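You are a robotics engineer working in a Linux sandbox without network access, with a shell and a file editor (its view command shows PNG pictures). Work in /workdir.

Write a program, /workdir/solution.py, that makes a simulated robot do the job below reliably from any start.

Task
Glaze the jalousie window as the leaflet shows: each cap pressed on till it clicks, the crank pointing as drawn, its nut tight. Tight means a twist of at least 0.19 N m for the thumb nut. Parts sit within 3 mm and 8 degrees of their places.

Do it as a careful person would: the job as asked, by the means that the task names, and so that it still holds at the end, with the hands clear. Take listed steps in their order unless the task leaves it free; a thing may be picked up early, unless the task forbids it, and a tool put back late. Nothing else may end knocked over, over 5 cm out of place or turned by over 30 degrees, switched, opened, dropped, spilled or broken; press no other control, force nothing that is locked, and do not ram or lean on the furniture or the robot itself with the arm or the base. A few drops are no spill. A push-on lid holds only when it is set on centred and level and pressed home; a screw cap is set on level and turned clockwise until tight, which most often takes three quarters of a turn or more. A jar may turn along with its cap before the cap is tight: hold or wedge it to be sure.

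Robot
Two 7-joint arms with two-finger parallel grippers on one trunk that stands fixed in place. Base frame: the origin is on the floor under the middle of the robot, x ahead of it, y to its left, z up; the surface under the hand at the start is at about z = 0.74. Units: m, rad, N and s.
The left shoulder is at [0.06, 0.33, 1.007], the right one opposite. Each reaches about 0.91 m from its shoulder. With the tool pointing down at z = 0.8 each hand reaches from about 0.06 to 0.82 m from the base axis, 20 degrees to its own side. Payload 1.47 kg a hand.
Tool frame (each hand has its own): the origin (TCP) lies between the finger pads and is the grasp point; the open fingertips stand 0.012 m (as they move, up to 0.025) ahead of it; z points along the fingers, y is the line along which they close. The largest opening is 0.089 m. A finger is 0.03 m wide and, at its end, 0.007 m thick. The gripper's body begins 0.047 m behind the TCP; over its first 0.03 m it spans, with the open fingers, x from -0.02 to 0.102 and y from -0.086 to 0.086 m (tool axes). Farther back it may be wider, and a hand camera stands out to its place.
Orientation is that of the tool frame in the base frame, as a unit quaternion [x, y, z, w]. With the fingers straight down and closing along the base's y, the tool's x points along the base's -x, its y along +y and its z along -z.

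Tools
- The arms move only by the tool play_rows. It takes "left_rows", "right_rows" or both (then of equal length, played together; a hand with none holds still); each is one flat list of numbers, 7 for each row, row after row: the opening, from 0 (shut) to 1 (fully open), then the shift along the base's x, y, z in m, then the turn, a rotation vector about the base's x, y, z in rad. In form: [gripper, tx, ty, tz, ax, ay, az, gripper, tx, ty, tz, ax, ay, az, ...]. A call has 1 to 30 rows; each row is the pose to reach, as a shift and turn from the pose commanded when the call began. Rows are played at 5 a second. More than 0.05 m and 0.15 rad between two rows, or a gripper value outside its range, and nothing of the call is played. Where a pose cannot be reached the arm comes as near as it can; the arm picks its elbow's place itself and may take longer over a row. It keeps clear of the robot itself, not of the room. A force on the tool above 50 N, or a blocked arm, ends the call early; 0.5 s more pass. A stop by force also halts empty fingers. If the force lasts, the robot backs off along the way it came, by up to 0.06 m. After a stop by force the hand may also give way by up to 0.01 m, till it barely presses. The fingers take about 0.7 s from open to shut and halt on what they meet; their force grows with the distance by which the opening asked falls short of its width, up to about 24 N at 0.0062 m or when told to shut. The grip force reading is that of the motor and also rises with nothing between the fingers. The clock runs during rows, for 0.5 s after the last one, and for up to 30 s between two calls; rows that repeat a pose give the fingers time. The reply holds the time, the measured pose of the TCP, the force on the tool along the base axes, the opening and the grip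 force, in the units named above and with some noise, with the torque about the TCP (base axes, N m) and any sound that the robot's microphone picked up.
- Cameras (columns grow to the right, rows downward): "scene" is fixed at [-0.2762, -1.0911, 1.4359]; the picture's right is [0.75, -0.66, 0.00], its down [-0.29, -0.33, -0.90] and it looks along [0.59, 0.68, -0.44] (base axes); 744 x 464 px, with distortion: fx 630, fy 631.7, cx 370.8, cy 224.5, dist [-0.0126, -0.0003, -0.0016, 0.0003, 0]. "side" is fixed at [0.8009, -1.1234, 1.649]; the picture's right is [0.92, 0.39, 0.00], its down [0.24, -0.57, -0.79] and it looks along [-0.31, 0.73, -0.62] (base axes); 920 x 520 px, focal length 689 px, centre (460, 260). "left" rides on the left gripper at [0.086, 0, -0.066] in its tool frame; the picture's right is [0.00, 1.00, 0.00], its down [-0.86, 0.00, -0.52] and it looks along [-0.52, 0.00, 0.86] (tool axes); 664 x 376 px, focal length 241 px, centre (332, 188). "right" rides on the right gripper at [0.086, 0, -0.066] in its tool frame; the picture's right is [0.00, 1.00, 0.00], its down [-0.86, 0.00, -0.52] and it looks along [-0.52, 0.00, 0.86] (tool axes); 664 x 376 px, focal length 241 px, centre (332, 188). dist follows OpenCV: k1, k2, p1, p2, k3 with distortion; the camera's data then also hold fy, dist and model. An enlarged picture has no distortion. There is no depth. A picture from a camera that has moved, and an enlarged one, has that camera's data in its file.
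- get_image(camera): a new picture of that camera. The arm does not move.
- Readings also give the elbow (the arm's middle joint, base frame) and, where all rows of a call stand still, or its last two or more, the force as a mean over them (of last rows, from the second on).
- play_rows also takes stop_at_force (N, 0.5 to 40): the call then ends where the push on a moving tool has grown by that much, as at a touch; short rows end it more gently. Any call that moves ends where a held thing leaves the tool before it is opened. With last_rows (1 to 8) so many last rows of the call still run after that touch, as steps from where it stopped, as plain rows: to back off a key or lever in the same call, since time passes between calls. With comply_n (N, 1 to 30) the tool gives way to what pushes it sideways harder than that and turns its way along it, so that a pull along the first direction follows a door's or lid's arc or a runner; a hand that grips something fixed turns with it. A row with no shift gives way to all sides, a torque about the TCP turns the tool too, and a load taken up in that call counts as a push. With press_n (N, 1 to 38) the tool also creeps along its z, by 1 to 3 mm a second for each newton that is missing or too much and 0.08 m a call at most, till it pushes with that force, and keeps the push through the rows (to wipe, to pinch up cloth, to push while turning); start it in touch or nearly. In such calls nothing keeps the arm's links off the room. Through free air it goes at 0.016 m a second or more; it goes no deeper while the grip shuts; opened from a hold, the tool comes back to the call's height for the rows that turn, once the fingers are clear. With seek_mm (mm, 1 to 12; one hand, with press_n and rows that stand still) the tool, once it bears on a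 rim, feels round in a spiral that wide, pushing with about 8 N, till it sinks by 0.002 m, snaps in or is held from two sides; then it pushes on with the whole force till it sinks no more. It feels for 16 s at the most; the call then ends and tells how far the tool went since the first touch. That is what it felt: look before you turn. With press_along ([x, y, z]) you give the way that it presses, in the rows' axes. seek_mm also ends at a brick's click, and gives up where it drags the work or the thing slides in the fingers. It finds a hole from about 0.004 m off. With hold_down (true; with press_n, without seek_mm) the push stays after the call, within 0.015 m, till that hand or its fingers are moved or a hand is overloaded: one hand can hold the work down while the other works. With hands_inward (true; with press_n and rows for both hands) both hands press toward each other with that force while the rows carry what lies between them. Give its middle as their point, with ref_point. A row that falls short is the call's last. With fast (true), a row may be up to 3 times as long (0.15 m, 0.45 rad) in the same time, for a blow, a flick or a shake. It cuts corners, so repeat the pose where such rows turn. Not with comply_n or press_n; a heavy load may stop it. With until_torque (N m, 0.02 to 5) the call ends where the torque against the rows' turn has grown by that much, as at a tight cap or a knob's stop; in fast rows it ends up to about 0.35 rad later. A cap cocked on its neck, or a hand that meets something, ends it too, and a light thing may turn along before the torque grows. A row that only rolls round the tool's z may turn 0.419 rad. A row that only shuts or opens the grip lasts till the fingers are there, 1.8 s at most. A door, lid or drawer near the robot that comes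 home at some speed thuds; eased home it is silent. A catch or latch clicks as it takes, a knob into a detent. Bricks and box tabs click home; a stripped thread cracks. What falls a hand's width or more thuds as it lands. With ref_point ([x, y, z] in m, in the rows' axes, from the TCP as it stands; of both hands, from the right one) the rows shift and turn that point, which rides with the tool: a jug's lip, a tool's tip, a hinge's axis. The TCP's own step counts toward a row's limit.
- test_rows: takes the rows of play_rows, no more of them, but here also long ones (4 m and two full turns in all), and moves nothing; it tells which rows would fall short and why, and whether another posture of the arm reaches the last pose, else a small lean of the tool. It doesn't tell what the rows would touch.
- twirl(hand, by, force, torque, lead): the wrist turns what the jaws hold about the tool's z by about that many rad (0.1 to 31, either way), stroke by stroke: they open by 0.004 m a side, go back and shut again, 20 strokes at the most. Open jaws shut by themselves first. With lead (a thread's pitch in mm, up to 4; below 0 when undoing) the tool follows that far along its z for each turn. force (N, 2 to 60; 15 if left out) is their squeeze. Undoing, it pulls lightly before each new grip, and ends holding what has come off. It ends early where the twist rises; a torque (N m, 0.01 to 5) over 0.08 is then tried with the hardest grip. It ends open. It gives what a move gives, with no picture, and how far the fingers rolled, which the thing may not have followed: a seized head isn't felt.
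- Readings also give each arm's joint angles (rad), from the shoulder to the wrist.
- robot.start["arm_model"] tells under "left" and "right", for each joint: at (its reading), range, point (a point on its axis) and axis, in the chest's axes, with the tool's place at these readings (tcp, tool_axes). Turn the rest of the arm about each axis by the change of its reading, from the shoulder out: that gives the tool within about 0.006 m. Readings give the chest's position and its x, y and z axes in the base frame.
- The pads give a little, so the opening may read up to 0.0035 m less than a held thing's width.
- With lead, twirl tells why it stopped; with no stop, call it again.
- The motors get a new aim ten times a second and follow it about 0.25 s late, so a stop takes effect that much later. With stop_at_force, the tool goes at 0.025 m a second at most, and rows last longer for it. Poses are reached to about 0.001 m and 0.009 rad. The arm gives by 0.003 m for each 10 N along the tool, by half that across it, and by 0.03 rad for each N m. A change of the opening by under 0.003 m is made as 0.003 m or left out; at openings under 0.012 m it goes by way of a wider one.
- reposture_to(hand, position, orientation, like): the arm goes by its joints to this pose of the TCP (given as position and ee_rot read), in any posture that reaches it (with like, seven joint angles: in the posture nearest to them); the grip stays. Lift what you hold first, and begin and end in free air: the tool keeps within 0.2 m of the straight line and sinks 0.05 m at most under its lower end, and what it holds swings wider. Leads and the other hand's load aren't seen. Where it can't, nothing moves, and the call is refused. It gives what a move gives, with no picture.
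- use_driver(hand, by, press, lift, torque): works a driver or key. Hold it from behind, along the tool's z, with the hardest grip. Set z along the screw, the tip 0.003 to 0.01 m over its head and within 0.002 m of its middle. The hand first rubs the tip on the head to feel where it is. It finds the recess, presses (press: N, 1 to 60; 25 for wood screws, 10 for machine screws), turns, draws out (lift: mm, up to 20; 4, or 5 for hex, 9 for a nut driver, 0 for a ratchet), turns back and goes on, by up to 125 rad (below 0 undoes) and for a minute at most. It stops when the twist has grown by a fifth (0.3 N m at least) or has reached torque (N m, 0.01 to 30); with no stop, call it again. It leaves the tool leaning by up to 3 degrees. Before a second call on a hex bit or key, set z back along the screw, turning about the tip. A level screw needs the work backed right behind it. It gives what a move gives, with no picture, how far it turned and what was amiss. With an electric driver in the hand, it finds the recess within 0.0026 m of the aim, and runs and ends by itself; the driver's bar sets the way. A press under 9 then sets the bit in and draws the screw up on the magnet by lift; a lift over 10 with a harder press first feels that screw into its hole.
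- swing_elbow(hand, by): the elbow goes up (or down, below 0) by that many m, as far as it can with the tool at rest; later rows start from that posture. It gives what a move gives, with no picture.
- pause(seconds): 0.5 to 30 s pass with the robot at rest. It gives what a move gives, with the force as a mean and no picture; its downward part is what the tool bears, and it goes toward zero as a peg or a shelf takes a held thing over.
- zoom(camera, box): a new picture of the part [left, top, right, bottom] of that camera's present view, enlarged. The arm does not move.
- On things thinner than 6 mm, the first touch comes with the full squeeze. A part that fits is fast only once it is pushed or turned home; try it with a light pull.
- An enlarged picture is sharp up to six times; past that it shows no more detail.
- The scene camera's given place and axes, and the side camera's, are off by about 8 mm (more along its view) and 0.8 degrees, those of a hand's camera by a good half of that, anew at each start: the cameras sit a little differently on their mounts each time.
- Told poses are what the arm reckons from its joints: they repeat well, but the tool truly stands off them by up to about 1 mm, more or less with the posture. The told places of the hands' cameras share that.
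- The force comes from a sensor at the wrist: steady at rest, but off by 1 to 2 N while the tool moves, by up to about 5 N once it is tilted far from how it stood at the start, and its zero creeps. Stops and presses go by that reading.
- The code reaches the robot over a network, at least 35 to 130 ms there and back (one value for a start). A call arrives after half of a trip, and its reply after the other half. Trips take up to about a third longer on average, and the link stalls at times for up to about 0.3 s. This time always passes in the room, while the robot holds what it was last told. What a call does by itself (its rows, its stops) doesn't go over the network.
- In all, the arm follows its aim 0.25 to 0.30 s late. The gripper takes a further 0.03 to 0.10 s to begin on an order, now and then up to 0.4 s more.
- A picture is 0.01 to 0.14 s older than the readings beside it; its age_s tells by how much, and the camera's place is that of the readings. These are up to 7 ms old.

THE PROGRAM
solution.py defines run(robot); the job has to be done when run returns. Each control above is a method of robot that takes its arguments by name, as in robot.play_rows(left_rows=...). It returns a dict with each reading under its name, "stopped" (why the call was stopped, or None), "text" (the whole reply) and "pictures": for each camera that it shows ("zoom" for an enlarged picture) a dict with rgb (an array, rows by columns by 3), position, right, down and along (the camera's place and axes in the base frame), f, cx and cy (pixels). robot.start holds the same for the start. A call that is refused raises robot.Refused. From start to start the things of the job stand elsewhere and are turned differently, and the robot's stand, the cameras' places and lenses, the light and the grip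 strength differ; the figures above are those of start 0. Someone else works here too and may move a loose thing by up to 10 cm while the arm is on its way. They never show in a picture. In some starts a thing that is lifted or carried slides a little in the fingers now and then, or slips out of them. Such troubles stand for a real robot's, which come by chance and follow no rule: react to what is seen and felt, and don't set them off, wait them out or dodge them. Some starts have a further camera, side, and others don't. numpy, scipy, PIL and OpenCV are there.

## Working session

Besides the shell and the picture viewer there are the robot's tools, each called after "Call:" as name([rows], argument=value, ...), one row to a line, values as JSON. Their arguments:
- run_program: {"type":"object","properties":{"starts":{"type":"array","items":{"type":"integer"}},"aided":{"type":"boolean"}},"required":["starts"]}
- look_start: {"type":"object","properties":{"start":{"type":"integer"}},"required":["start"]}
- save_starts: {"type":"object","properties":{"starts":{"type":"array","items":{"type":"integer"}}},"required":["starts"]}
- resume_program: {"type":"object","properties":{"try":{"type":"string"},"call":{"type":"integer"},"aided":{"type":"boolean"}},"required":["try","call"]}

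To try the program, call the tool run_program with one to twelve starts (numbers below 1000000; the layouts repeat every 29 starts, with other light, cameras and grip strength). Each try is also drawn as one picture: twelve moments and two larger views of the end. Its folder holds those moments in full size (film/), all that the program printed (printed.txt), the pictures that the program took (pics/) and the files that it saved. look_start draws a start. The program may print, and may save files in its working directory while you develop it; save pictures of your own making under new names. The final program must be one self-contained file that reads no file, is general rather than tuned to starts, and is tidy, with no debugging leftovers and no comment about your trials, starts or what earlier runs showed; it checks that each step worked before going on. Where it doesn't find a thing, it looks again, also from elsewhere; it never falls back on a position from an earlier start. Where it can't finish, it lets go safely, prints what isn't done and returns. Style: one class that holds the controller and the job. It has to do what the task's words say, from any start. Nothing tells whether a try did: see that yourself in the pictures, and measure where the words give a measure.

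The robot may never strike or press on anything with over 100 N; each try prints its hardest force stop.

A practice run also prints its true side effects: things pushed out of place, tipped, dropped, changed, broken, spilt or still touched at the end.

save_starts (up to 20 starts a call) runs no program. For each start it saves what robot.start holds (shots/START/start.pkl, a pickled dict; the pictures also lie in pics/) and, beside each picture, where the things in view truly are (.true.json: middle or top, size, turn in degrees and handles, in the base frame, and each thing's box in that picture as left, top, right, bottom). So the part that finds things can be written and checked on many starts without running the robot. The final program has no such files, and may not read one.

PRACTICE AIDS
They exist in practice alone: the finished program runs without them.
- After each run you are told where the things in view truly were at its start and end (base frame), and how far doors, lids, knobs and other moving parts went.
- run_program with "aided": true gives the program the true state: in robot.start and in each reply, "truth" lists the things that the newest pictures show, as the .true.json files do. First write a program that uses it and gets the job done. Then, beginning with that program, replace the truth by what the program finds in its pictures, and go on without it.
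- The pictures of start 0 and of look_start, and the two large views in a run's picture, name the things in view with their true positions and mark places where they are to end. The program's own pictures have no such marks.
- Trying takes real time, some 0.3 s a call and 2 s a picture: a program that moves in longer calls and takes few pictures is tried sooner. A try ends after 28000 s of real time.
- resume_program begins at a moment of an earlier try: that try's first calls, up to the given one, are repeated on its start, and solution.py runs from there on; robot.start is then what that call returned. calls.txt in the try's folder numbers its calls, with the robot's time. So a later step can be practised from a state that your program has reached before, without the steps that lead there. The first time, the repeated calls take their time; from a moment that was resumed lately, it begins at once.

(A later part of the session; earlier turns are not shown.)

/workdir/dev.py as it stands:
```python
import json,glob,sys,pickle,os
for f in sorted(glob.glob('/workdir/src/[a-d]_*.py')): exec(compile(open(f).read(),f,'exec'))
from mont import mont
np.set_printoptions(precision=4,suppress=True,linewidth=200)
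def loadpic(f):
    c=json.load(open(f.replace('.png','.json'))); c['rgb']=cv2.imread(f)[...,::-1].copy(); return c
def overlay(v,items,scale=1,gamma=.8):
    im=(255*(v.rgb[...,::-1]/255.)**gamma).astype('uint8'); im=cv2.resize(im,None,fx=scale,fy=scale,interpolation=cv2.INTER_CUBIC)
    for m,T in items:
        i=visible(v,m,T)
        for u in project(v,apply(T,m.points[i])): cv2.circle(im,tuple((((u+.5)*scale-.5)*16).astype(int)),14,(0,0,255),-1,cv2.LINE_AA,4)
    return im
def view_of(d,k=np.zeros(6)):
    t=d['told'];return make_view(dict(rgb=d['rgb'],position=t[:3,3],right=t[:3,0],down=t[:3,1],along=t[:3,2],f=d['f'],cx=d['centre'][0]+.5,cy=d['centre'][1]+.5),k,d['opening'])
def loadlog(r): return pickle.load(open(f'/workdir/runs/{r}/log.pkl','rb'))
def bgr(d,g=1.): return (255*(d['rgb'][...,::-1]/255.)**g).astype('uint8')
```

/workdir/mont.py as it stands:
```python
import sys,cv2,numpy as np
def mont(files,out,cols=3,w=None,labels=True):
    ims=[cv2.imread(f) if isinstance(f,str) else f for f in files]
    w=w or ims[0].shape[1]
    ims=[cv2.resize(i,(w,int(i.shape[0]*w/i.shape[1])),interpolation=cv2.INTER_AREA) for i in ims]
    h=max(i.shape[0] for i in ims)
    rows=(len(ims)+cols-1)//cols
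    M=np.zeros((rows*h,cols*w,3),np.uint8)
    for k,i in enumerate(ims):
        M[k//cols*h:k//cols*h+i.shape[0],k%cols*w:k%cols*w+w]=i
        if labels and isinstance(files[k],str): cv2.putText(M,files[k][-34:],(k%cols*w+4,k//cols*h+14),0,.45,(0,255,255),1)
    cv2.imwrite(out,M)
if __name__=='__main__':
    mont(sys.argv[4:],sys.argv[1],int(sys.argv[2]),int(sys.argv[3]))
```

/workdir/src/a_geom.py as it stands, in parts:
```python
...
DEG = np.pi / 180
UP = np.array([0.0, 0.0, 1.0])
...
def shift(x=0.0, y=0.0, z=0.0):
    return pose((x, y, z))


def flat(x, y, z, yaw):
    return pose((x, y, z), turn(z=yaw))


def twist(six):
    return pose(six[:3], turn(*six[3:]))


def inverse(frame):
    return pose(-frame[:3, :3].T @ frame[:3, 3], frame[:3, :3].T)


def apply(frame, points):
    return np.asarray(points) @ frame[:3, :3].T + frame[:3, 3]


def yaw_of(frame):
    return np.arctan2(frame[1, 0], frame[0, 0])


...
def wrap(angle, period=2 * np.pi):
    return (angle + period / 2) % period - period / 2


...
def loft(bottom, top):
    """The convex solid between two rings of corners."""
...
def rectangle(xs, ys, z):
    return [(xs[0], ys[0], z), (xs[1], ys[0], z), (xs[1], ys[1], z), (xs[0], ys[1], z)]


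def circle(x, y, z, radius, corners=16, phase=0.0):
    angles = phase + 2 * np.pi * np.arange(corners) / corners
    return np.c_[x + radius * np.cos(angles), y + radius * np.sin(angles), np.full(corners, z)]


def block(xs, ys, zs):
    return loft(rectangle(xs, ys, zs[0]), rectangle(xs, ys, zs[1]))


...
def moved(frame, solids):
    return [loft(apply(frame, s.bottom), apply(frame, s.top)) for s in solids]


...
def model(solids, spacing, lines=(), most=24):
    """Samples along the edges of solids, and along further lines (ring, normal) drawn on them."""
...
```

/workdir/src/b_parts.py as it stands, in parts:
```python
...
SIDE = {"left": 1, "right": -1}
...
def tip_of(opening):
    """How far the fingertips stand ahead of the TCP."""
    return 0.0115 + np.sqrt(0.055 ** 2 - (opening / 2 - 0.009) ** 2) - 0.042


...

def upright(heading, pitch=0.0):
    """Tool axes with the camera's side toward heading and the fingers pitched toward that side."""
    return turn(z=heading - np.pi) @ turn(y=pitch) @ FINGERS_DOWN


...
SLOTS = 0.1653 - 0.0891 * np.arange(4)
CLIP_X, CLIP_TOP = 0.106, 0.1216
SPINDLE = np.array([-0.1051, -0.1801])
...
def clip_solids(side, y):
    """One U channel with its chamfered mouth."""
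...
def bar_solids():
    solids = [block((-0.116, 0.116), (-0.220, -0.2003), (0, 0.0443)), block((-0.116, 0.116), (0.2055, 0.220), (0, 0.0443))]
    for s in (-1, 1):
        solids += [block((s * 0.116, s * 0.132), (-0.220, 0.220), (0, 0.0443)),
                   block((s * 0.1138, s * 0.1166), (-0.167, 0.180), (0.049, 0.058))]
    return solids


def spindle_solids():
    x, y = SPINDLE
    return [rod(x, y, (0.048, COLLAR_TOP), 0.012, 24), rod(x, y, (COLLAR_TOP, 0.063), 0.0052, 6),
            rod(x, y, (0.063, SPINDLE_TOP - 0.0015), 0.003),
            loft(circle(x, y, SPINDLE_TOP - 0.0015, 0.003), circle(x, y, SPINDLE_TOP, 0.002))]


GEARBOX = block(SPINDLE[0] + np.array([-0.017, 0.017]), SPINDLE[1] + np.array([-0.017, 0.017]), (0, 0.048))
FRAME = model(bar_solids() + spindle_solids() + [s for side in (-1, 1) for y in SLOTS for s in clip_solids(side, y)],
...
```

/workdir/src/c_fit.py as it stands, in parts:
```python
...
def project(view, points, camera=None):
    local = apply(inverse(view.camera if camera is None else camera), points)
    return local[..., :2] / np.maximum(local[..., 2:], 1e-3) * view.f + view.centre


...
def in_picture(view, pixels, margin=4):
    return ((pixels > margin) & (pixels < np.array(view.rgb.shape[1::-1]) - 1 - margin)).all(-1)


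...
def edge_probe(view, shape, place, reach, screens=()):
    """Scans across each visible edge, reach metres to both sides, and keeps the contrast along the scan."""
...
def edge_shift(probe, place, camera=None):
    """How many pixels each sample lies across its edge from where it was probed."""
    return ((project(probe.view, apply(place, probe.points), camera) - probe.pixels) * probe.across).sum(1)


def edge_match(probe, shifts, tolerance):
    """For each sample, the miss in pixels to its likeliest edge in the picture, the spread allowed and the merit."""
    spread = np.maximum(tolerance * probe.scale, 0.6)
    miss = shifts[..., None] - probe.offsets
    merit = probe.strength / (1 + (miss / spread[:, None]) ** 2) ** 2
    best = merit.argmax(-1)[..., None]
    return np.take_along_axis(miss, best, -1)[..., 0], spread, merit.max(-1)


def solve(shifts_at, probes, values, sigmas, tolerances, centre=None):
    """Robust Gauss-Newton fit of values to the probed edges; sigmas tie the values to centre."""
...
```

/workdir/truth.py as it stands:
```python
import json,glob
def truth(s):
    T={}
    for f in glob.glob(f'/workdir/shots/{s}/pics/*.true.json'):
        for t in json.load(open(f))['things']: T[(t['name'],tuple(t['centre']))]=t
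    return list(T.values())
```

View /workdir/v/a.png

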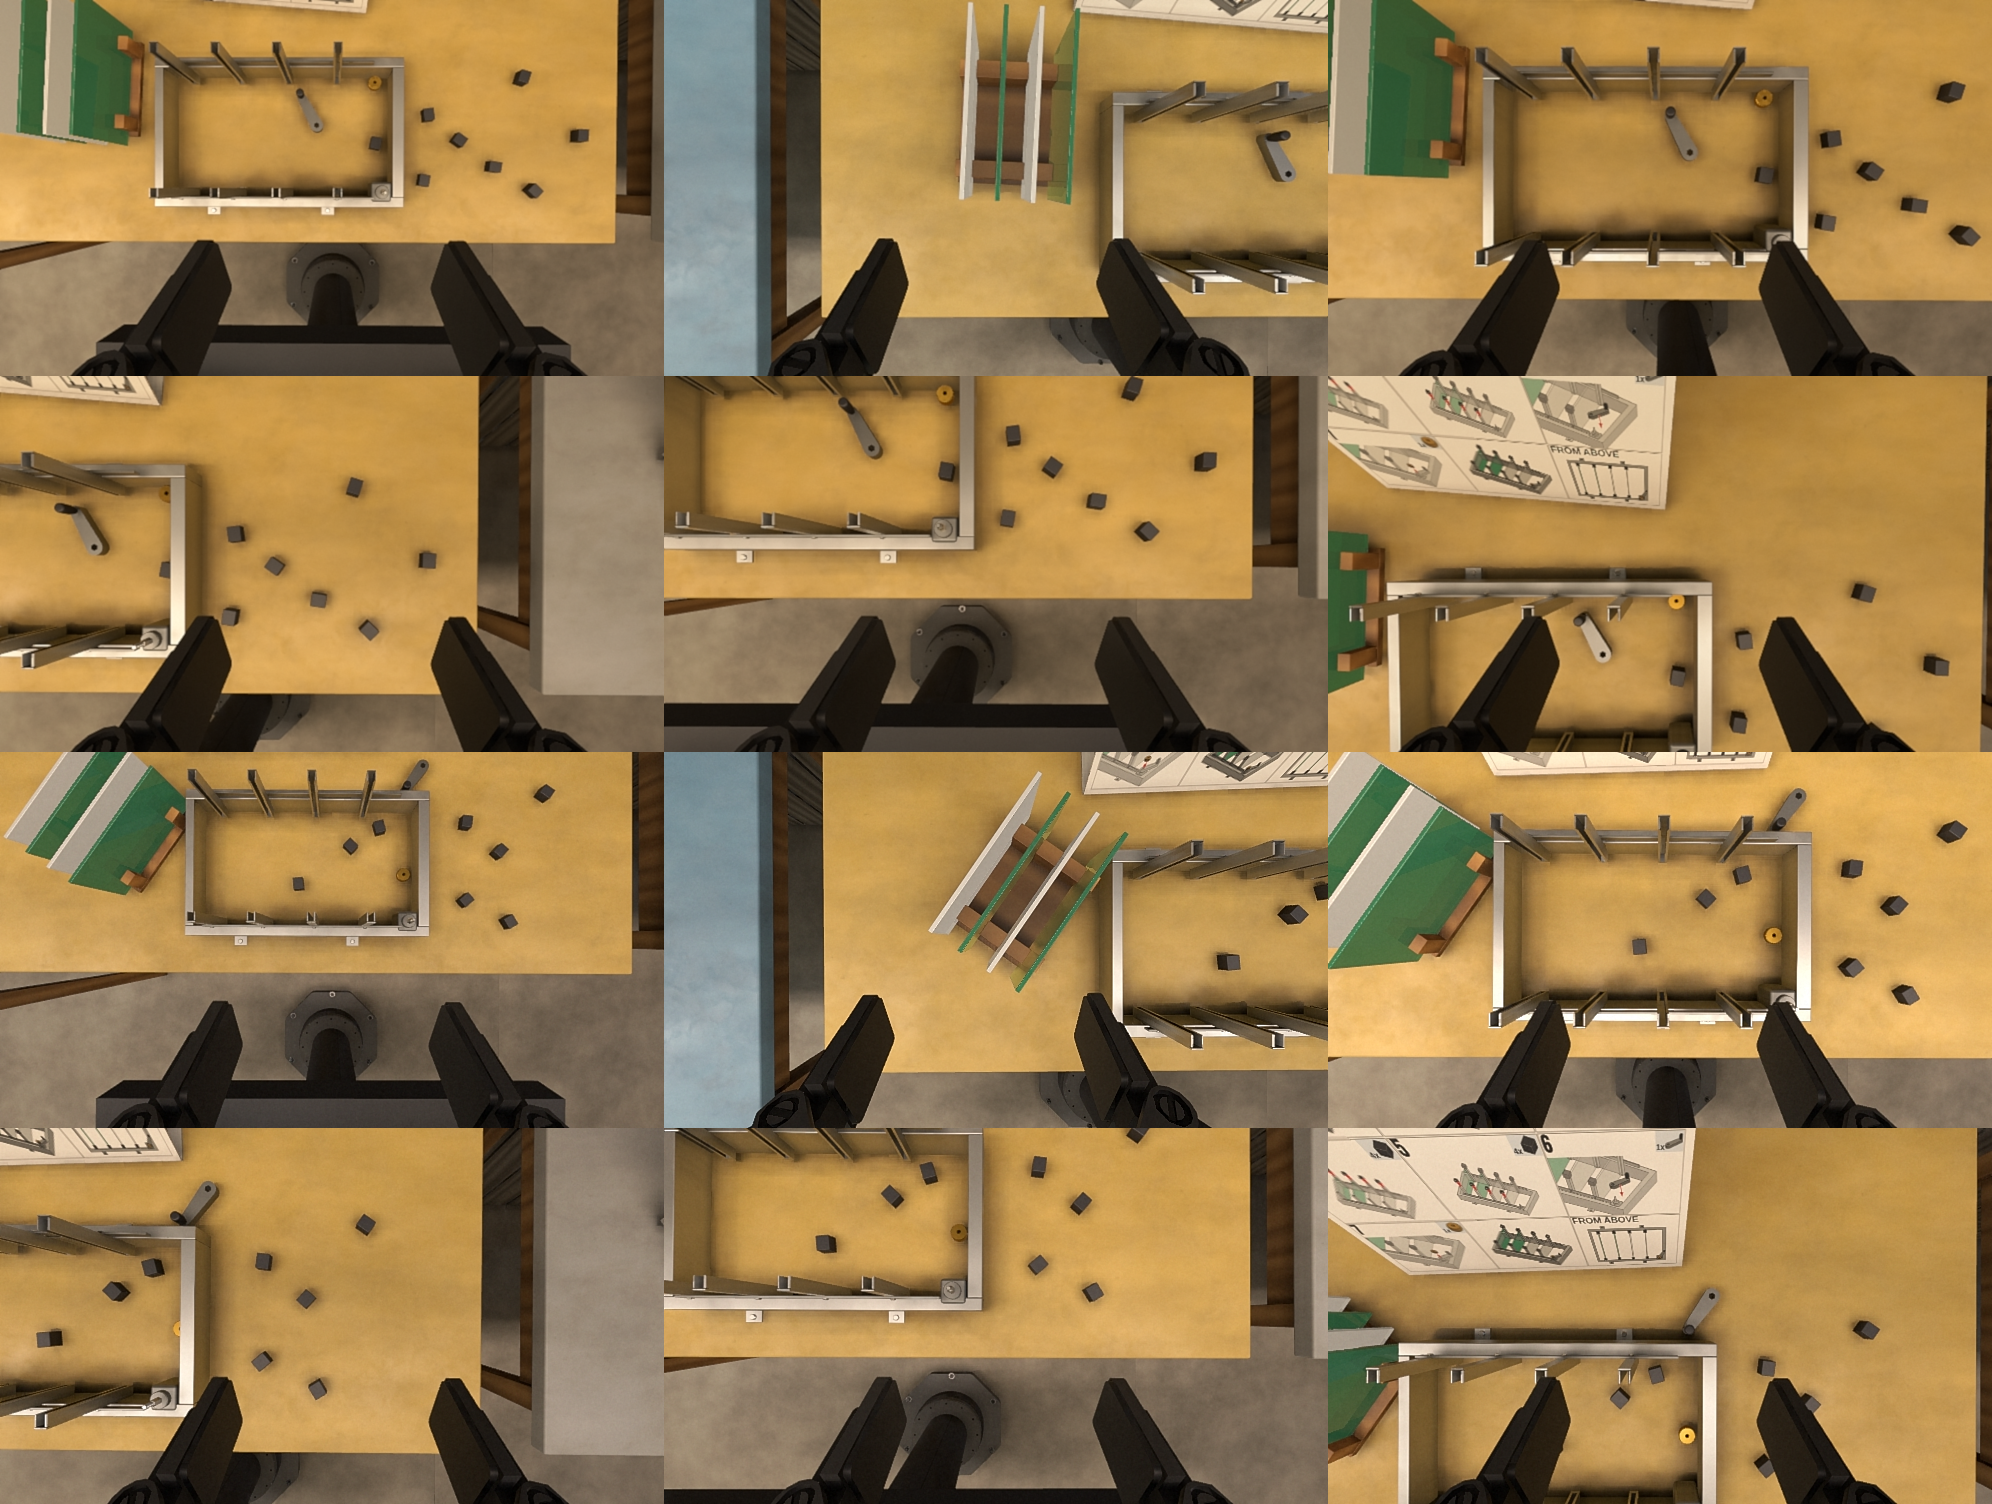

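```bash
cd /workdir; mkdir -p old; cp -r src old/src0; python3 - <<'EOF'
import re
s=open('src/b_parts.py').read()
s=s.replace('''def upright(heading, pitch=0.0):''','''def finger_model(opening):
    """The pads, plates and ribs of both fingers, on which the camera's mount is calibrated."""
    tip, solids = tip_of(opening), []
    for s, (half, back, front, radius, inner, outer) in product((-1, 1), (
            (0.0147, 0.0387, 0.0008, 0.0029, 0.00014, 0.00205), (0.01616, 0.03976, 0.0002, 0.003, 0.00205, 0.00704),
            (0.00803, 0.05, 0.0073, 0.0072, 0.00704, 0.01406))):
        corners = rectangle((radius - half, half - radius), (tip - back + radius, tip - front - radius), 0)
        ring = np.vstack([circle(x, z, 0, radius, 8, np.pi + k * np.pi / 2)[:3] for k, (x, z, _) in enumerate(corners)])
        solids.append(loft(*[ring[:, (0, 2, 1)] + (0, s * (opening / 2 + y), 0) for y in (inner, outer)]))
    return model(solids, 0.0015)


def link_solids(opening):
    """What hides the fingers' roots from the camera."""
    tip, wide = tip_of(opening), (-0.0185, 0.0185)
    return [block((-0.03, 0.03), (-0.1, 0.1), (-0.1, tip - 0.05)),
            *(loft(rectangle(wide, (s * 0.012, s * 0.028), -0.076),
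                   rectangle(wide, (s * (opening / 2 + 0.003), s * (opening / 2 + 0.019)), tip - 0.048)) for s in (-1, 1))]


def upright(heading, pitch=0.0):''')
s=s[:s.index('GEARBOX =')]+'''def crank_model():
    arm = np.vstack([circle(0, 0, 0, 0.012, 24, 86 * DEG)[:13], circle(0.062, 0, 0, 0.008, 16, -86 * DEG)[:9]])
    knob = [circle(0.062, 0, z, radius) for z, radius in ((0.012, 0.0047), (0.0183, 0.0072), (0.0311, 0.0075), (0.0343, 0.0055))]
    return model([loft(arm, arm + 0.012 * UP), *map(loft, knob, knob[1:])], 0.0018,
                 [(circle(0, 0, 0.012, 0.0056, 6, np.pi / 6), UP)])


def nut_model():
    disc = [circle(0, 0, z, radius, 24) for z, radius in ((0.005, 0.0124), (0.013, 0.0124), (0.0138, 0.0116))]
    return model([*map(loft, disc, disc[1:])], 0.0018, [(circle(0, 0, 0.0138, 0.0034, 12), UP)])


FRAME = model(bar_solids() + spindle_solids() + [s for side in (-1, 1) for y in SLOTS for s in clip_solids(side, y)],
              0.008, most=40)
FRAME_BULK = [*bar_solids(), *spindle_solids()[:3],
              block(SPINDLE[0] + np.array([-0.017, 0.017]), SPINDLE[1] + np.array([-0.017, 0.017]), (0, 0.048)),
              *(block((s * 0.098, s * 0.1141), (y - 0.0065, y + 0.0065), (0, CLIP_TOP)) for s in (-1, 1) for y in SLOTS),
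              *(block((s * 0.132, s * 0.153), (y - 0.013, y + 0.013), (0, 0.006)) for s in (-1, 1) for y in (-0.11, 0.11))]
LEAFLET = loft(rectangle((0, 0.195), (-0.212, 0.212), 0), rectangle((0.137, 0.145), (-0.212, 0.212), 0.267))
HOLDER = block((-0.095, 0.095), (-0.085, 0.085), (0, 0.04))
HOLDER_SLOTS = np.array([-0.06, -0.02, 0.02, 0.06])
SLAT_REST, SLAT_HEIGHT = 0.008, 0.1

# Each part has its origin in the middle of its underside (the crank's under its hole) and x along its length.
SHAPES = {"slat": model([block((-0.11, 0.11), (-0.003, 0.003), (0, SLAT_HEIGHT))], 0.001, most=30),
          "cap": model([loft(rectangle((-0.0115, 0.0115), (-0.01, 0.01), 0),
                             rectangle((-0.0111, 0.0111), (-0.00965, 0.00965), 0.0168))], 0.0015),
          "crank": crank_model(), "nut": nut_model()}
'''
open('src/b_parts.py','w').write(s)

s=open('src/c_fit.py').read()
s=s[:s.index('def edge_match')]+'''def solve(shifts_at, probes, values, sigmas, reach, tries=None):
    """Robust Gauss-Newton fit of values, which sigmas tie to zero, to the probed edges; starts at the best of tries."""
    offsets, strength, scale = (np.concatenate([getattr(p, name) for p in probes]) for name in ("offsets", "strength", "scale"))
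    values, sigmas = np.array(values, float), np.maximum(sigmas, 1e-6)
    base = np.concatenate(shifts_at(values))
    slopes = np.array([np.concatenate(shifts_at(values + 1e-5 * e)) - base for e in np.eye(len(values))]).T / 1e-5

    def match(step, tolerance):
        spread = np.maximum(tolerance * scale, 0.6)
        miss = (base + slopes @ step)[:, None] - offsets
        merit = strength / (1 + (miss / spread[:, None]) ** 2) ** 2
        return miss[np.arange(len(miss)), merit.argmax(1)], spread, merit.max(1)

    step = np.zeros(len(values))
    if tries is not None:
        reach /= 2
        step = max(tries, key=lambda t: match(t, reach / 3)[2].sum())
    for tolerance in np.repeat([reach / 3, reach / 5], 4):
        miss, spread, merit = match(step, tolerance)
        weight = 0.2 * merit / spread ** 2
        normal = slopes.T @ (slopes * weight[:, None]) + np.diag(sigmas ** -2)
        step = step - np.linalg.solve(normal, slopes.T @ (weight * miss) + (values + step) / sigmas ** 2)
    return values + step, merit.mean()


def grid(sigmas, count):
    """Tries that span the given ranges in count steps each."""
    return np.array(list(product(*[np.linspace(-s, s, count) if s else [0.0] for s in sigmas])))


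def fit(views, shape, place, sigmas, reaches, screens=(), tries=None, pivot=None):
    """Shifts and turns place about pivot till the shape's edges lie on those in the pictures.

    Returns the place, its merit (0 to 1) and the number of edge samples in sight.
    """
    pivot = place if pivot is None else pivot
    rest, values = inverse(pivot) @ place, np.zeros(6)
    for reach in reaches:
        probes = [p for p in (edge_probe(v, shape, pivot @ twist(values) @ rest, reach, screens) for v in views) if p]
        if not probes:
            return Record(place=place, merit=0.0, seen=0)
        values, merit = solve(lambda x: [edge_shift(p, pivot @ twist(x) @ rest) for p in probes],
                              probes, values, sigmas, reach, tries)
        tries = None
    return Record(place=pivot @ twist(values) @ rest, merit=merit, seen=sum(len(p.points) for p in probes))


def calibrate(finger_views, frame_views=(), frame=np.eye(4), mount_error=None):
    """The error of a camera's mount and the frame's place, from pictures of the fingers and of the frame."""
    fingers = finger_model(finger_views[0].opening)
    values = np.zeros(12 + 6 * len(frame_views))
    sigmas = [0.005, 0.005, 0.008, 0.01, 0.01, 0.01, 0.005, 0.005, 0.001, 0, 0, 0.02,
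              *[0.0005, 0.0005, 0.0005, 0.001, 0.001, 0.001] * len(frame_views)]
    reaches, tries = (0.002, 0.0012, 0.0008), None
    if mount_error is None:
        reaches, tries = (0.008, 0.003, 0.002, 0.001), grid([0.007, 0.007, 0.016] + [0] * 9, 13)
    else:
        values[:6] = mount_error

    def cameras(x):
        return ([v.told @ twist(x[:6]) for v in finger_views]
                + [v.told @ twist(x[:6]) @ twist(slack) for v, slack in zip(frame_views, x[12:].reshape(-1, 6))])

    def places(x):
        return [v.tool for v in finger_views] + [frame @ twist(x[6:12])] * len(frame_views)

    for view in finger_views:
        view.screens = moved(view.tool, link_solids(view.opening))
    for reach in reaches:
        probes = []
        for view, camera, place in zip([*finger_views, *frame_views], cameras(values), places(values)):
            view.camera = camera
            probes.append(edge_probe(view, fingers, place, reach) if len(probes) < len(finger_views)
                          else edge_probe(view, FRAME, place, 2 * reach))
        values, merit = solve(lambda x: [edge_shift(*a) for a in zip(probes, places(x), cameras(x))],
                              probes, values, sigmas, reach, tries)
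        tries = None
    return Record(mount_error=values[:6], frame=frame @ twist(values[6:12]), merit=merit)
'''
open('src/c_fit.py','w').write(s)
EOF
cat > src/d_find.py <<'EOF'


# ---------------------------------------------------------------- finding things

CELL = 0.002
CHART = np.mgrid[0.1:1.15:CELL, -0.9:0.9:CELL].transpose(1, 2, 0)


def chart(view, image, z):
    """The image as seen from straight above, for things at the level z; zero outside the picture."""
    pixels = project(view, np.dstack([CHART, np.full(CHART.shape[:2], z)])).astype(np.float32)
    return cv2.remap(image.astype(np.float32), pixels[..., 0], pixels[..., 1], cv2.INTER_LINEAR)


def outline(view, solids, grow=0):
    """The pixels that the solids cover."""
    mask = np.zeros(view.rgb.shape[:2], np.uint8)
    for s in solids:
        corners = np.clip(project(view, np.vstack([s.bottom, s.top])), -2e4, 2e4)
        cv2.fillConvexPoly(mask, cv2.convexHull(np.round(corners).astype(np.int32)), 1)
    return cv2.dilate(mask, np.ones((2 * grow + 1, 2 * grow + 1), np.uint8)) > 0


def greyness(view):
    """0 on the table, in light or shade, and 1 on grey, black and white things."""
    blue = cv2.GaussianBlur(np.log((view.rgb[..., 2] + 3.0) / (view.rgb[..., 0] + 3.0)), (0, 0), 0.7)
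    table = np.median(blue[(blue < -0.5) & (view.rgb[..., 0] > 90)]) if (blue < -0.5).any() else -1.0
    return np.clip((1 - blue / table - 0.15) / 0.4, 0, 1)


def contrast_template(inside, around):
    return inside / inside.sum() - around / around.sum()


def search(plan, template, radius, yaws, z, allowed=True):
    """The flat pose and the score of the template's best match on a chart."""
    x, y = np.mgrid[-int(radius / CELL):int(radius / CELL) + 1, -int(radius / CELL):int(radius / CELL) + 1] * CELL
    best = Record(merit=-np.inf)
    for yaw in yaws:
        kernel = template(x * np.cos(yaw) + y * np.sin(yaw), y * np.cos(yaw) - x * np.sin(yaw))
        scores = cv2.filter2D(plan, -1, kernel.astype(np.float32), borderType=cv2.BORDER_CONSTANT) * allowed
        if scores.max() > best.merit:
            best = Record(place=flat(*CHART[np.unravel_index(scores.argmax(), scores.shape)], z, yaw), merit=scores.max())
    return best


def zone(origin, xs, ys):
    """The chart's cells within these ranges of origin's axes."""
    x, y = ((CHART - origin[:2, 3]) @ origin[:2, :2]).transpose(2, 0, 1)
    return (x > xs[0]) & (x < xs[1]) & (y > ys[0]) & (y < ys[1])


def find_frame(views, table):
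    """The frame's place, roughly: a grey ring on the table."""
    def ring(x, y):
        off = np.maximum(abs(x) - 0.124, abs(y) - 0.211)
        return contrast_template(abs(off) < 0.008, abs(abs(off) - 0.022) < 0.008)

    plan = sum(chart(v, greyness(v) * (v.rgb.max(2) > 50), table + 0.0443) for v in views) / len(views)
    return search(plan, ring, 0.3, np.arange(-20, 21, 2) * DEG, table)


def find_leaflet(view, frame):
    """The middle of the leaflet's foot: the near edge of a white board behind the frame."""
    def foot(x, y):
        board = (x > 0) & (x < 0.016)
        return (contrast_template(board & (abs(y) < 0.21), (x < 0) & (x > -0.016) & (abs(y) < 0.21))
                + contrast_template(board & (abs(abs(y) - 0.19) < 0.02), board & (abs(abs(y) - 0.23) < 0.02))) / 2

    white = greyness(view) * (view.rgb.max(2) > 90) * ~outline(view, moved(frame, FRAME_BULK), 2)
    return search(chart(view, white, frame[2, 3]), foot, 0.26, yaw_of(frame) + np.arange(-20, 21, 1.5) * DEG, frame[2, 3],
                  zone(frame, (0.15, 0.45), (-0.25, 0.25)))


def find_holder(view, frame, offsets):
    """The holder's place, roughly, from the top edges of the slats that stand at these offsets in it."""
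    def tops(x, y):
        off = np.min([abs(y - offset) for offset in offsets], 0)
        edges = off < 0.0045
        return contrast_template(edges & (abs(x) < 0.11), (abs(x) < 0.14) & (off < 0.012) & ~(edges & (abs(x) < 0.11)))

    slope = np.linalg.norm(np.concatenate([cv2.Sobel(view.smooth, -1, *axis) for axis in ((1, 0), (0, 1))], 2), axis=2) / 8
    slope = slope / (slope + 8) * ~outline(view, [*moved(frame, FRAME_BULK), *view.screens], 2)
    return search(chart(view, slope, frame[2, 3] + SLAT_REST + SLAT_HEIGHT), tops, 0.17, np.arange(-70, 70, 2.5) * DEG,
                  frame[2, 3], zone(frame, (-0.2, 0.3), (0.2, 0.65)))


def slat_colour(view, place):
    """Green or frosted, by the slat's top face."""
    pixels = project(view, apply(place, [(x, 0, SLAT_HEIGHT) for x in np.linspace(-0.09, 0.09, 19)]))
    u, v = np.round(pixels[in_picture(view, pixels)]).astype(int).T
    red, green, _ = np.median(view.rgb[v, u], 0)
    return "green" if green > 1.1 * red else "frosted"


def spot_parts(view, table, area, hidden):
    """Rough places of small parts in the chart's area, outside the hidden pixels: a list of (kind, place)."""
    def disc(plan, radius):
        n = int(radius / CELL)
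        kernel = (np.hypot(*np.mgrid[-n:n + 1, -n:n + 1]) <= radius / CELL).astype(np.float32)
        return cv2.filter2D(plan, -1, kernel / kernel.sum())

    grey = chart(view, greyness(view) * ~hidden, table + 0.013) * area
    light = chart(view, np.log(view.rgb[..., 0] + 10.0), table + 0.013)
    spots = []
    count, labels = cv2.connectedComponents((disc(grey, 0.0045) > 0.6).astype(np.uint8))
    for label in range(1, count):
        cells = CHART[labels == label]
        middle = cells.mean(0)
        axis = np.linalg.eigh((cells - middle).T @ (cells - middle))[1][:, 1]
        along = (cells - middle) @ axis
        if 0.05 < np.ptp(along) < 0.14:
            spots += [("crank", flat(*middle + axis * end - axis * np.sign(end) * 0.011, table,
                                     np.arctan2(*(-axis * np.sign(end))[::-1]))) for end in (along.min(), along.max())]
    open_table = disc(chart(view, ~hidden, table + 0.013) * area, 0.009) > 0.9
    hole = (disc(light, 0.0085) - disc(light, 0.0021)) * open_table * (disc(grey, 0.009) < 0.2)
    for kind, scores, least in (("cap", disc(grey, 0.0125), 0.45), ("nut", hole, 0.15)):
        for _ in range(14 if kind == "cap" else 2):
            cell = np.unravel_index(scores.argmax(), scores.shape)
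            if scores[cell] < least:
                break
            spots.append((kind, flat(*CHART[cell], table, 0)))
            scores = scores * (np.linalg.norm(CHART - CHART[cell], axis=2) > 0.02)
    return spots


def fit_lying(view, kind, place, screens, reach=0.008, known_yaw=False):
    """Fits a part that lies on the table, from a rough place."""
    turns = np.arange(6) * 30 * DEG if kind == "cap" and not known_yaw else [0.0]
    spin = {"cap": 0.3, "crank": 0.15, "nut": 0.0}[kind]
    return max((fit([view], SHAPES[kind], place @ flat(0, 0, 0, yaw), [0.01, 0.01, 0.0004, 0, 0, spin],
                    (reach, 0.003, 0.002, 0.0015), screens, grid([0.8 * reach, 0.8 * reach, 0, 0, 0, 0.6 * spin], 7))
                for yaw in turns), key=lambda f: f.merit)
EOF
cat > t4.py <<'EOF'
from dev import *
from truth import truth
import time
ims=[];K={}
for s in (0,1,4,7,11,14):
    L=loadlog(f'007_start{s}');t0=time.time();k={}
    for h in SIDE:
        fv=[view_of(d) for t,hh,d in L if t=='finger' and hh==h][:2]
        c=calibrate(fv);k[h]=c.mount_error;print(s,h,(c.mount_error*1e3).round(1),round(c.merit,2),round(time.time()-t0,1))
        ims+=[overlay(v,[(finger_model(v.opening),v.tool)],1,.55) for v in fv[:1]]
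    wide=[view_of(d,k[h]) for t,h,d in L if t=='wide']
    f=find_frame(wide,.74);print('  coarse',f.place[:2,3],yaw_of(f.place)/DEG,f.merit,round(time.time()-t0,1))
    g=fit(wide,FRAME,f.place,[.01,.01,.003,0,0,.03],(.012,.005,.003),tries=grid([.006,.006,0,0,0,.02],5));print('  fine',g.place[:3,3],yaw_of(g.place)/DEG,g.merit,round(time.time()-t0,1))
    for h in SIDE:
        fv=[view_of(d) for t,hh,d in L if t=='finger' and hh==h][:2]
        c=calibrate(fv,[view_of(d,k[h]) for t,hh,d in L if t!='finger' and hh==h],g.place,k[h]);k[h]=c.mount_error
        print('  ',h,(c.mount_error*1e3).round(1),round(c.merit,2),c.frame[:3,3],round(yaw_of(c.frame)/DEG,2),round(time.time()-t0,1))
    K[s]=(k,c.frame)
pickle.dump(K,open('K.pkl','wb'))
mont(ims,'v/a.png',4,440)
EOF
rm -f v/a.png; python3 t4.py
```

```text
0 left [ 2.9  1.2  4.7  7.6 -2.9 -1.3] 0.56 0.1
0 right [-2.8 -0.  -8.5 -0.7 -4.1  2.4] 0.64 0.3
  coarse [ 0.466 -0.002] 0.0 0.6091363 0.7
  fine [ 0.4656 -0.0042  0.7412] 0.17275265338927479 0.28297340229963774 0.8
   left [ 2.3  1.   4.8  5.1  1.3 -2.8] 0.37 [ 0.4636 -0.0075  0.7403] -0.01 0.9
   right [-2.8 -0.4 -8.4 -4.5 -2.9  3.6] 0.39 [ 0.4648 -0.0047  0.7394] 0.03 1.2
1 left [-5.3  0.9 -2.8 -1.4  1.4  2.1] 0.6 0.1
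1 right [-3.1 -0.4 -6.2  2.8 -6.7 -1.9] 0.49 0.3
  coarse [0.416 0.146] 0.0 0.77130246 0.6
  fine [0.4156 0.1465 0.7408] 0.34163353650994 0.2792851015711589 0.8
   left [-5.5  0.6 -2.6 -4.7  2.6  1.4] 0.41 [0.4154 0.1437 0.7397] 0.09 0.9
   right [-3.3 -1.1 -5.9 -4.3 -5.5 -2.1] 0.33 [0.4121 0.1465 0.7405] 0.43 1.2
4 left [-3.9  0.2  2.4 -1.7  6.1 -0.6] 0.48 0.1
4 right [ 0.3  1.   8.8 -0.1 -1.  -3.9] 0.48 0.2
  coarse [0.566 0.096] 0.0 0.71508104 0.6
  fine [0.5665 0.0943 0.7409] 0.11351766696125228 0.30178196525628326 0.7
   left [-4.4 -0.1  2.6 -5.7 10.1 -2.7] 0.34 [0.5658 0.0931 0.7398] 0.13 0.8
   right [ 0.6  0.3  9.1 -8.1 -3.1 -2.7] 0.3 [0.5643 0.0953 0.7398] 0.01 1.1
7 left [-0.1 -3.5 -4.9  0.7 -0.8  2.1] 0.41 0.1
7 right [ 1.4 -1.9 11.1  4.4  1.5  3.8] 0.63 0.2
  coarse [ 0.466 -0.002] 0.0 0.6484571 0.6
  fine [ 0.4652 -0.0044  0.7388] 0.026287068933393734 0.28984143225426606 0.7
   left [-0.7 -4.2 -4.4 -5.2  4.  -0.5] 0.3 [ 0.4655 -0.0065  0.7385] -0.09 0.8
   right [ 1.2 -2.2 11.3  1.3  3.5  3.2] 0.37 [ 0.4641 -0.0048  0.7395] 0.07 1.1
11 left [-1.7  2.  -6.2 -1.4 -4.2 -0.4] 0.54 0.1
11 right [ 3.5  1.5 -4.4  0.4  7.2 -6.6] 0.59 0.2
  coarse [ 0.614 -0.054] 0.0 0.59158474 0.6
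  fine [ 0.6144 -0.0554  0.7403] 0.14746424741114794 0.31514570121224245 0.7
   left [-1.8  1.5 -6.  -6.1 -3.1 -1.1] 0.37 [ 0.6133 -0.0574  0.7399] -0.06 0.8
   right [ 3.9  1.3 -4.3 -1.3  4.4 -5.3] 0.36 [ 0.6132 -0.0539  0.7392] 0.1 1.1
14 left [ 5.2 -1.9 -3.1  1.5  6.9  6.3] 0.56 0.1
14 right [-2.6 -3.9  0.9  4.9  3.9 -6.5] 0.55 0.2
  coarse [0.616 0.048] 0.0 0.65054405 0.6
  fine [0.6152 0.0469 0.7405] 0.06996217008053938 0.2801622372968361 0.7
   left [ 4.8 -2.4 -3.  -2.9  9.5  5.6] 0.4 [0.6161 0.0431 0.7399] 0.07 0.8
   right [-3.  -4.2  1.1  1.8  6.6 -8. ] 0.34 [0.6138 0.0462 0.7401] 0.12 1.1
```

```bash
cd /workdir; python3 - <<'EOF'
s=open('src/c_fit.py').read()
s=s[:s.index('def calibrate')]+'''def calibrate(views):
    """The error of a camera's mount, and the fit's merit, from enlarged pictures of its own fingers."""
    error, tries = np.zeros(6), grid([0.007, 0.007, 0.016, 0, 0, 0], 13)
    for reach in (0.008, 0.003, 0.002, 0.001):
        for view in views:
            view.camera, view.screens = view.told @ twist(error), moved(view.tool, link_solids(view.opening))
        probes = [edge_probe(v, finger_model(v.opening), v.tool, reach) for v in views]
        error, merit = solve(lambda x: [edge_shift(p, p.view.tool, p.view.told @ twist(x)) for p in probes],
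                             probes, error, [0.005, 0.005, 0.008, 0.01, 0.01, 0.01], reach, tries)
        tries = None
    return error, merit
'''
open('src/c_fit.py','w').write(s)
EOF
cat > t4.py <<'EOF'
from dev import *
from truth import truth
import time
ims=[];K={}
NAME={'clip cap':'cap','thumb nut':'nut','window crank':'crank'}
for s in (0,1,4,7,11,14):
    L=loadlog(f'007_start{s}');t0=time.time();k={}
    for h in SIDE:
        fv=[view_of(d) for t,hh,d in L if t=='finger' and hh==h]
        for sub in ([fv[:2],fv[4:],fv[:2]+fv[4:]] if len(fv)>2 else [fv]):
            k[h],m=calibrate(sub);print(s,h,(k[h]*1e3).round(1),round(m,2))
    wide=[view_of(d,k[h]) for t,h,d in L if t=='wide']
    sv=[view_of(d,k[h]) for t,h,d in L if t=='survey']
    f=find_frame(wide,.74)
    g=fit(sv,FRAME,f.place,[.01,.01,.003,0,0,.03],(.012,.005,.003),tries=grid([.006,.006,0,0,0,.02],5));F=g.place;print('  fine',g.place[:3,3],yaw_of(g.place)/DEG,g.merit,round(time.time()-t0,1))
    lf=find_leaflet(sv[3],F);print('  leaflet',(inverse(F)@lf.place)[:2,3],yaw_of(lf.place)/DEG,lf.merit)
    hv=[view_of(d,k[h]) for t,h,d in L if t=='holder'][0]
    ho=find_holder(hv,F,HOLDER_SLOTS);print('  holder',ho.place[:2,3],yaw_of(ho.place)/DEG,ho.merit)
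    T=truth(s);sl=[ho.place@shift(0,y,SLAT_REST) for y in HOLDER_SLOTS];fs=[]
    for i,p in enumerate(sl):
        r=fit([hv],SHAPES['slat'],p,[.005,.005,.0003,.01,0,.03],(.006,.003,.002),[*moved(ho.place,[HOLDER]),*(x for j,q in enumerate(sl) if j!=i for x in moved(q,SHAPES['slat'].solids))],grid([.004,.003,0,0,0,.02],5),p@shift(z=.1))
        t=min((t for t in T if t['name'].endswith(' slat')),key=lambda t:np.linalg.norm(t['centre'][:2]-r.place[:2,3]))
        print('    ',slat_colour(hv,r.place),t['name'],((apply(r.place,[0,0,.05])-t['centre'])*1e3).round(1),round(wrap(yaw_of(r.place)/DEG-t['yaw']-90,180),1),round(r.merit,2),r.seen);fs.append((SHAPES['slat'],r.place))
    ims.append(overlay(hv,fs))
    scr=[*moved(F,FRAME_BULK),*moved(lf.place,[LEAFLET]),*moved(ho.place,[HOLDER]),*(x for q in sl for x in moved(q,SHAPES['slat'].solids))]
    area=zone(F,(-.195,.45),(-.73,.25))
    for v in sv:
        hid=outline(v,[*scr,*v.screens],1);sp=spot_parts(v,F[2,3],area,hid);o=[]
        for kind,p in sp:
            c=apply(p,[.028 if kind=='crank' else 0,0,0])
            t=min((t for t in T if t['name'] in NAME),key=lambda t:np.linalg.norm(t['centre'][:2]-c[:2]));o.append(f"{kind}>{NAME[t['name']]}:{np.linalg.norm(t['centre'][:2]-c[:2])*1e3:.0f}")
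        print('    ',' '.join(o))
    im=bgr(sv[3]);im[outline(sv[3],[*scr,*sv[3].screens],1)]//=2;ims.append(im)
    K[s]=(k,F)
pickle.dump(K,open('K.pkl','wb'))
mont(ims,'v/a.png',4,500)
EOF
rm -f v/a.png; python3 t4.py
```

```text
0 left [ 2.9  1.2  4.7  7.6 -2.9 -1.3] 0.56
0 left [ 2.8  1.   4.6  5.3 -2.3 -1.4] 0.61
0 left [ 2.8  1.4  4.6  8.8 -2.6 -1.2] 0.59
0 right [-2.8 -0.  -8.5 -0.7 -4.1  2.4] 0.64
0 right [-2.7 -0.  -8.6 -1.1 -4.1  2.9] 0.63
0 right [-2.7 -0.1 -8.5 -1.2 -4.2  2.6] 0.63
  fine [ 0.4651 -0.0043  0.7392] 0.03448760790624454 0.32765265508688085 2.1
  leaflet [0.2229 0.0142] -3.465512392093755 0.7833357
  holder [0.486 0.332] -15.000000000000002 0.31601915
     green green slat [-1.1 -1.9 -0.8] -0.3 0.39 134
     frosted frosted slat [-1.2 -2.2 -0.8] -0.3 0.59 134
     green green slat [-0.5 -1.7 -0.8] -0.3 0.45 134
     frosted frosted slat [-1.1 -1.5 -0.8] -0.3 0.52 134
     crank>crank:9 crank>crank:2 cap>crank:10 cap>crank:10 cap>cap:1 cap>cap:2 cap>cap:1 cap>cap:0 cap>cap:1 cap>cap:0 cap>cap:1 cap>crank:30 cap>cap:2 cap>crank:31 nut>cap:19 nut>cap:19
     cap>nut:303 cap>nut:291 cap>nut:270 cap>nut:215 cap>nut:196 cap>nut:202 cap>nut:176 cap>nut:183 cap>nut:163 cap>nut:183 cap>nut:163 cap>nut:172 cap>nut:145 cap>nut:155 nut>nut:2 nut>nut:190
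     crank>crank:1 crank>crank:2 cap>nut:325 cap>nut:314 cap>cap:299 cap>cap:280 cap>nut:309 cap>nut:293 cap>nut:279 cap>nut:265 cap>nut:252 cap>nut:240 cap>nut:229 cap>nut:219 cap>nut:208 cap>nut:203 nut>nut:1 nut>cap:18
     crank>crank:14 crank>crank:16 crank>nut:236 crank>nut:210 cap>nut:230 cap>crank:8 cap>nut:212 cap>crank:12 cap>cap:2 cap>cap:1 cap>cap:2 cap>cap:1 cap>cap:1 cap>cap:68 cap>cap:159 cap>cap:345 cap>crank:27 cap>nut:116 nut>nut:1 nut>nut:160Traceback (most recent call last):
  File "/workdir/t4.py", line 33, in <module>
    im=bgr(sv[3]);im[outline(sv[3],[*scr,*sv[3].screens],1)]//=2;ims.append(im)
  File "/workdir/dev.py", line 16, in bgr
    def bgr(d,g=1.): return (255*(d['rgb'][...,::-1]/255.)**g).astype('uint8')
                                  ~^^^^^^^
TypeError: 'types.SimpleNamespace' object is not subscriptable
```

View /workdir/v/a.png

```text
The path /workdir/v/a.png does not exist. Please provide a valid path.
```

```bash
cd /workdir; python3 - <<'EOF'
s=open('src/d_find.py').read()
a=s.index('def spot_parts');b=s.index('def fit_lying')
s=s[:a]+'''def table_top(view, table):
    """The chart's cells that lie on the table as far as this picture shows it."""
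    bare = chart(view, (greyness(view) == 0) & (view.rgb[..., 0] > 110), table) > 0.5
    count, labels, stats, _ = cv2.connectedComponentsWithStats(cv2.erode(bare.astype(np.uint8), np.ones((9, 9))))
    top = np.zeros(bare.shape, np.uint8)
    wide = np.isin(labels, 1 + np.flatnonzero(stats[1:, cv2.CC_STAT_AREA] > 2500))
    if wide.any():
        cv2.fillConvexPoly(top, cv2.convexHull(cv2.findNonZero(wide.astype(np.uint8))), 1)
    return top > 0


def spot_parts(view, table, hidden):
    """Rough places of small parts on the table, outside the hidden pixels: a list of (kind, place)."""
    def disc(plan, radius):
        n = int(radius / CELL)
        kernel = (np.hypot(*np.mgrid[-n:n + 1, -n:n + 1]) <= radius / CELL).astype(np.float32)
        return cv2.filter2D(plan, -1, kernel / kernel.sum())

    clear = chart(view, ~hidden, table + 0.013) * table_top(view, table)
    grey = chart(view, greyness(view), table + 0.013) * clear
    light = chart(view, np.log(view.rgb[..., 0] + 10.0), table + 0.013)
    spots = []
    count, labels = cv2.connectedComponents((disc(grey, 0.0045) > 0.6).astype(np.uint8))
    for label in range(1, count):
        cells = CHART[labels == label]
        middle = cells.mean(0)
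        axis = np.linalg.eigh((cells - middle).T @ (cells - middle))[1][:, 1]
        if 0.05 < np.ptp(cells @ axis) < 0.14:
            for way in (axis, -axis):
                hub = middle + way * (((cells - middle) @ way).min() + 0.011)
                spots.append(("crank", flat(*hub, table, np.arctan2(way[1], way[0]))))
    holes = cv2.morphologyEx(light, cv2.MORPH_BLACKHAT, np.ones((5, 5))) * (disc(clear, 0.007) > 0.95) * (disc(grey, 0.012) < 0.2)
    for kind, scores, least, most in (("nut", disc(holes, 0.002), 0.2, 2), ("cap", disc(grey, 0.0125), 0.45, 14)):
        for _ in range(most):
            cell = np.unravel_index(scores.argmax(), scores.shape)
            if scores[cell] < least:
                break
            spots.append((kind, flat(*CHART[cell], table, 0)))
            scores = scores * (np.linalg.norm(CHART - CHART[cell], axis=2) > 0.02)
    return spots


'''+s[b:]
open('src/d_find.py','w').write(s)
s=open('t4.py').read()
s=s.replace("F[2,3],area,hid","F[2,3],hid").replace("im=bgr(sv[3])","im=sv[3].rgb[...,::-1].copy()").replace("o.append(f\"{kind}>{NAME[t['name']]}:{np.linalg.norm(t['centre'][:2]-c[:2])*1e3:.0f}\")","d=np.linalg.norm(t['centre'][:2]-c[:2])*1e3;o.append(kind[:2] if d<4 and kind==NAME[t['name']] else f\"{kind}>{NAME[t['name']]}:{d:.0f}\")")
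s=s.replace("for sub in ([fv[:2],fv[4:],fv[:2]+fv[4:]] if len(fv)>2 else [fv]):","for sub in [fv[:2]+fv[4:]]:").replace(";print(s,h,(k[h]*1e3).round(1),round(m,2))","").replace("print('  fine'","print(s,'  fine'")
open('t4.py','w').write(s)
EOF
rm -f v/a.png; python3 t4.py
```

```text
0   fine [ 0.4651 -0.0043  0.7392] 0.03448760790624454 0.32765265508688085 1.3
  leaflet [0.2229 0.0142] -3.465512392093755 0.7833357
  holder [0.486 0.332] -15.000000000000002 0.31601915
     green green slat [-1.1 -1.9 -0.8] -0.3 0.39 134
     frosted frosted slat [-1.2 -2.2 -0.8] -0.3 0.59 134
     green green slat [-0.5 -1.7 -0.8] -0.3 0.45 134
     frosted frosted slat [-1.1 -1.5 -0.8] -0.3 0.52 134
     crank>crank:9 cr nut>cap:24 nut>crank:38 cap>crank:10 cap>crank:10 ca ca ca ca ca ca ca cap>crank:30 ca cap>crank:31
     nu nut>cap:25 ca ca ca ca ca ca ca ca
     cr cr nu nut>cap:16 cap>crank:8 ca cap>crank:28 cap>crank:12 ca ca ca ca ca cap>cap:113 cap>crank:32
     nu nut>cap:18 cap>crank:16 ca ca ca ca ca cap>cap:68 cap>cap:159
1   fine [0.4146 0.1469 0.7401] 0.43302000214104625 0.24860223376008078 1.3
  leaflet [ 0.2833 -0.0211] 2.9330200021410464 0.8407823
  holder [0.54  0.476] -22.5 0.3092715
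     green green slat [-5.3  2.   0.1] 0.1 0.27 157
     frosted frosted slat [-7.1  2.2  0.1] -0.0 0.38 148
     green green slat [-12.9   5.    0.1] -0.1 0.26 138
     frosted frosted slat [-11.6   4.    0.1] -0.2 0.19 128
     crank>crank:4 cr nu nut>cap:21 cap>crank:11 cap>crank:10 ca ca ca ca ca cap>crank:30 cap>crank:31 cap>cap:6
     cr crank>crank:4 nut>cap:16 nut>cap:16 cap>crank:11 ca cap>crank:9 ca ca cap>crank:31 ca cap>cap:4 ca ca cap>cap:5 cap>crank:29
     crank>crank:5 crank>crank:11 nu nut>cap:17 cap>crank:23 cap>crank:6 cap>cap:5 ca cap>cap:4 ca cap>crank:18 cap>cap:164
     crank>cap:267 crank>cap:267 nut>cap:22 nut>cap:18 ca ca ca ca ca ca cap>crank:27 cap>crank:115 cap>cap:53 ca
4   fine [0.5654 0.0949 0.7397] -0.0015461490331475643 0.25125985552305136 0.9
  leaflet [0.2566 0.0651] -5.001546149033147 0.8007649
  holder [0.66 0.45] -2.5 0.38494173
     green green slat [ 0.6  0.1 -0.3] 0.0 0.45 132
     frosted frosted slat [ 0.2 -0.2 -0.3] 0.4 0.56 132
     green green slat [ 0.3 -0.8 -0.3] 0.5 0.54 126
     frosted frosted slat [ 1.1 -0.1 -0.3] 0.4 0.52 125
     cr cr nut>cap:17 nut>cap:25 cap>crank:13 cap>crank:8 ca cap>cap:5 ca cap>cap:5 ca ca ca cap>crank:28 cap>crank:33
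     crank>crank:9 cr nut>cap:16 nut>crank:38 cap>crank:11 cap>crank:9 ca ca ca ca ca cap>crank:32 ca cap>cap:5 cap>crank:30
     crank>crank:7 cr nut>cap:17 nut>cap:14 cap>crank:13 cap>crank:8 ca ca ca ca ca ca ca ca cap>cap:158 cap>crank:33 cap>crank:28
     crank>crank:4 cr nut>cap:18 nu cap>crank:11 cap>crank:9 ca ca cap>cap:4 ca ca cap>crank:32 cap>nut:98 cap>crank:30 cap>crank:204 cap>nut:181 cap>nut:250 cap>nut:161
7   fine [ 0.465  -0.0043  0.7404] 0.005504901080788873 0.3435242781368277 0.9
  leaflet [0.279  0.0163] 8.505504901080789 0.8064678
  holder [0.406 0.362] -2.5 0.26320508
     frosted frosted slat [1.8 0.7 0.3] -0.6 0.59 134
     green green slat [1.4 0.6 0.4] -0.5 0.24 133
     frosted frosted slat [3.6 0.6 0.4] -0.6 0.69 72
     frosted frosted slat [ 6.9 42.1  0.4] -1.6 0.01 134
     nu nut>cap:24 ca ca ca ca ca ca cap>cap:206 cap>cap:187 cap>crank:30 ca cap>cap:175
     crank>crank:5 cr nu nut>cap:22 cap>crank:13 cap>crank:8 ca ca ca ca ca ca cap>crank:32 cap>crank:29
     nu nut>cap:21 ca ca ca ca ca cap>nut:155
     crank>cap:227 crank>cap:217 crank>crank:5 cr nut>cap:17 nut>cap:20 cap>crank:14 cap>crank:8 ca ca ca ca ca ca cap>cap:65 cap>cap:206 cap>cap:172 cap>crank:34 cap>cap:246 cap>crank:28
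11   fine [ 0.6131 -0.0546  0.7388] 0.15151545945878134 0.2938322388198235 0.9
  leaflet [ 0.2787 -0.0681] 2.651515459458781 0.833572
  holder [0.744 0.3  ] 27.500000000000004 0.32651013
     green green slat [-1.5 -2.3 -1.2] 0.4 0.43 94
     frosted frosted slat [-0.9 -2.3 -1.2] 0.4 0.77 109
     green green slat [-0.4 -2.1 -1.2] 0.3 0.27 121
     frosted frosted slat [ 0.1 -1.2 -1.2] 0.3 0.5 133
     cr cr nu nut>cap:21 cap>crank:15 cap>crank:5 ca ca cap>cap:5 ca ca cap>crank:26 ca cap>crank:35 cap>cap:6
     cr crank>crank:12 nu nut>cap:25 cap>crank:15 cap>crank:5 ca ca ca cap>cap:4 ca ca cap>crank:35 cap>cap:4 cap>crank:26
     cr crank>crank:10 nu nut>cap:21 cap>crank:15 cap>crank:5 ca ca ca ca ca ca cap>crank:35 cap>crank:142 cap>crank:26
     nut>cap:15 nut>cap:11 ca ca ca ca ca ca cap>crank:32 cap>cap:67 cap>cap:186
14   fine [0.6149 0.0469 0.7406] 0.08794672530873125 0.27345808886942097 0.9
  leaflet [0.2391 0.0347] 2.587946725308731 0.8103743
  holder [0.686 0.392] -35.0 0.34977406
     green green slat [ 1.9 -1.4  0.6] 0.2 0.42 133
     frosted frosted slat [ 1.6 -1.3  0.6] 0.2 0.42 133
     green green slat [ 1.7 -0.4  0.6] 0.2 0.35 133
     frosted frosted slat [ 1.7 -0.4  0.6] 0.3 0.56 133
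     cr crank>crank:11 nu nut>cap:27 cap>crank:13 ca cap>crank:10 ca cap>cap:4 ca ca ca ca ca cap>crank:33
     cr cr nut>cap:19 nut>cap:16 cap>crank:24 cap>crank:2 ca ca cap>cap:6 ca ca ca cap>crank:18 ca ca
     nu nut>cap:22 ca ca ca ca ca ca ca cap>cap:155 cap>cap:8
     cr cr nu nut>cap:25 cap>crank:9 cap>crank:11 ca cap>cap:4 ca cap>crank:31 cap>crank:30 cap>cap:82 cap>cap:206
```

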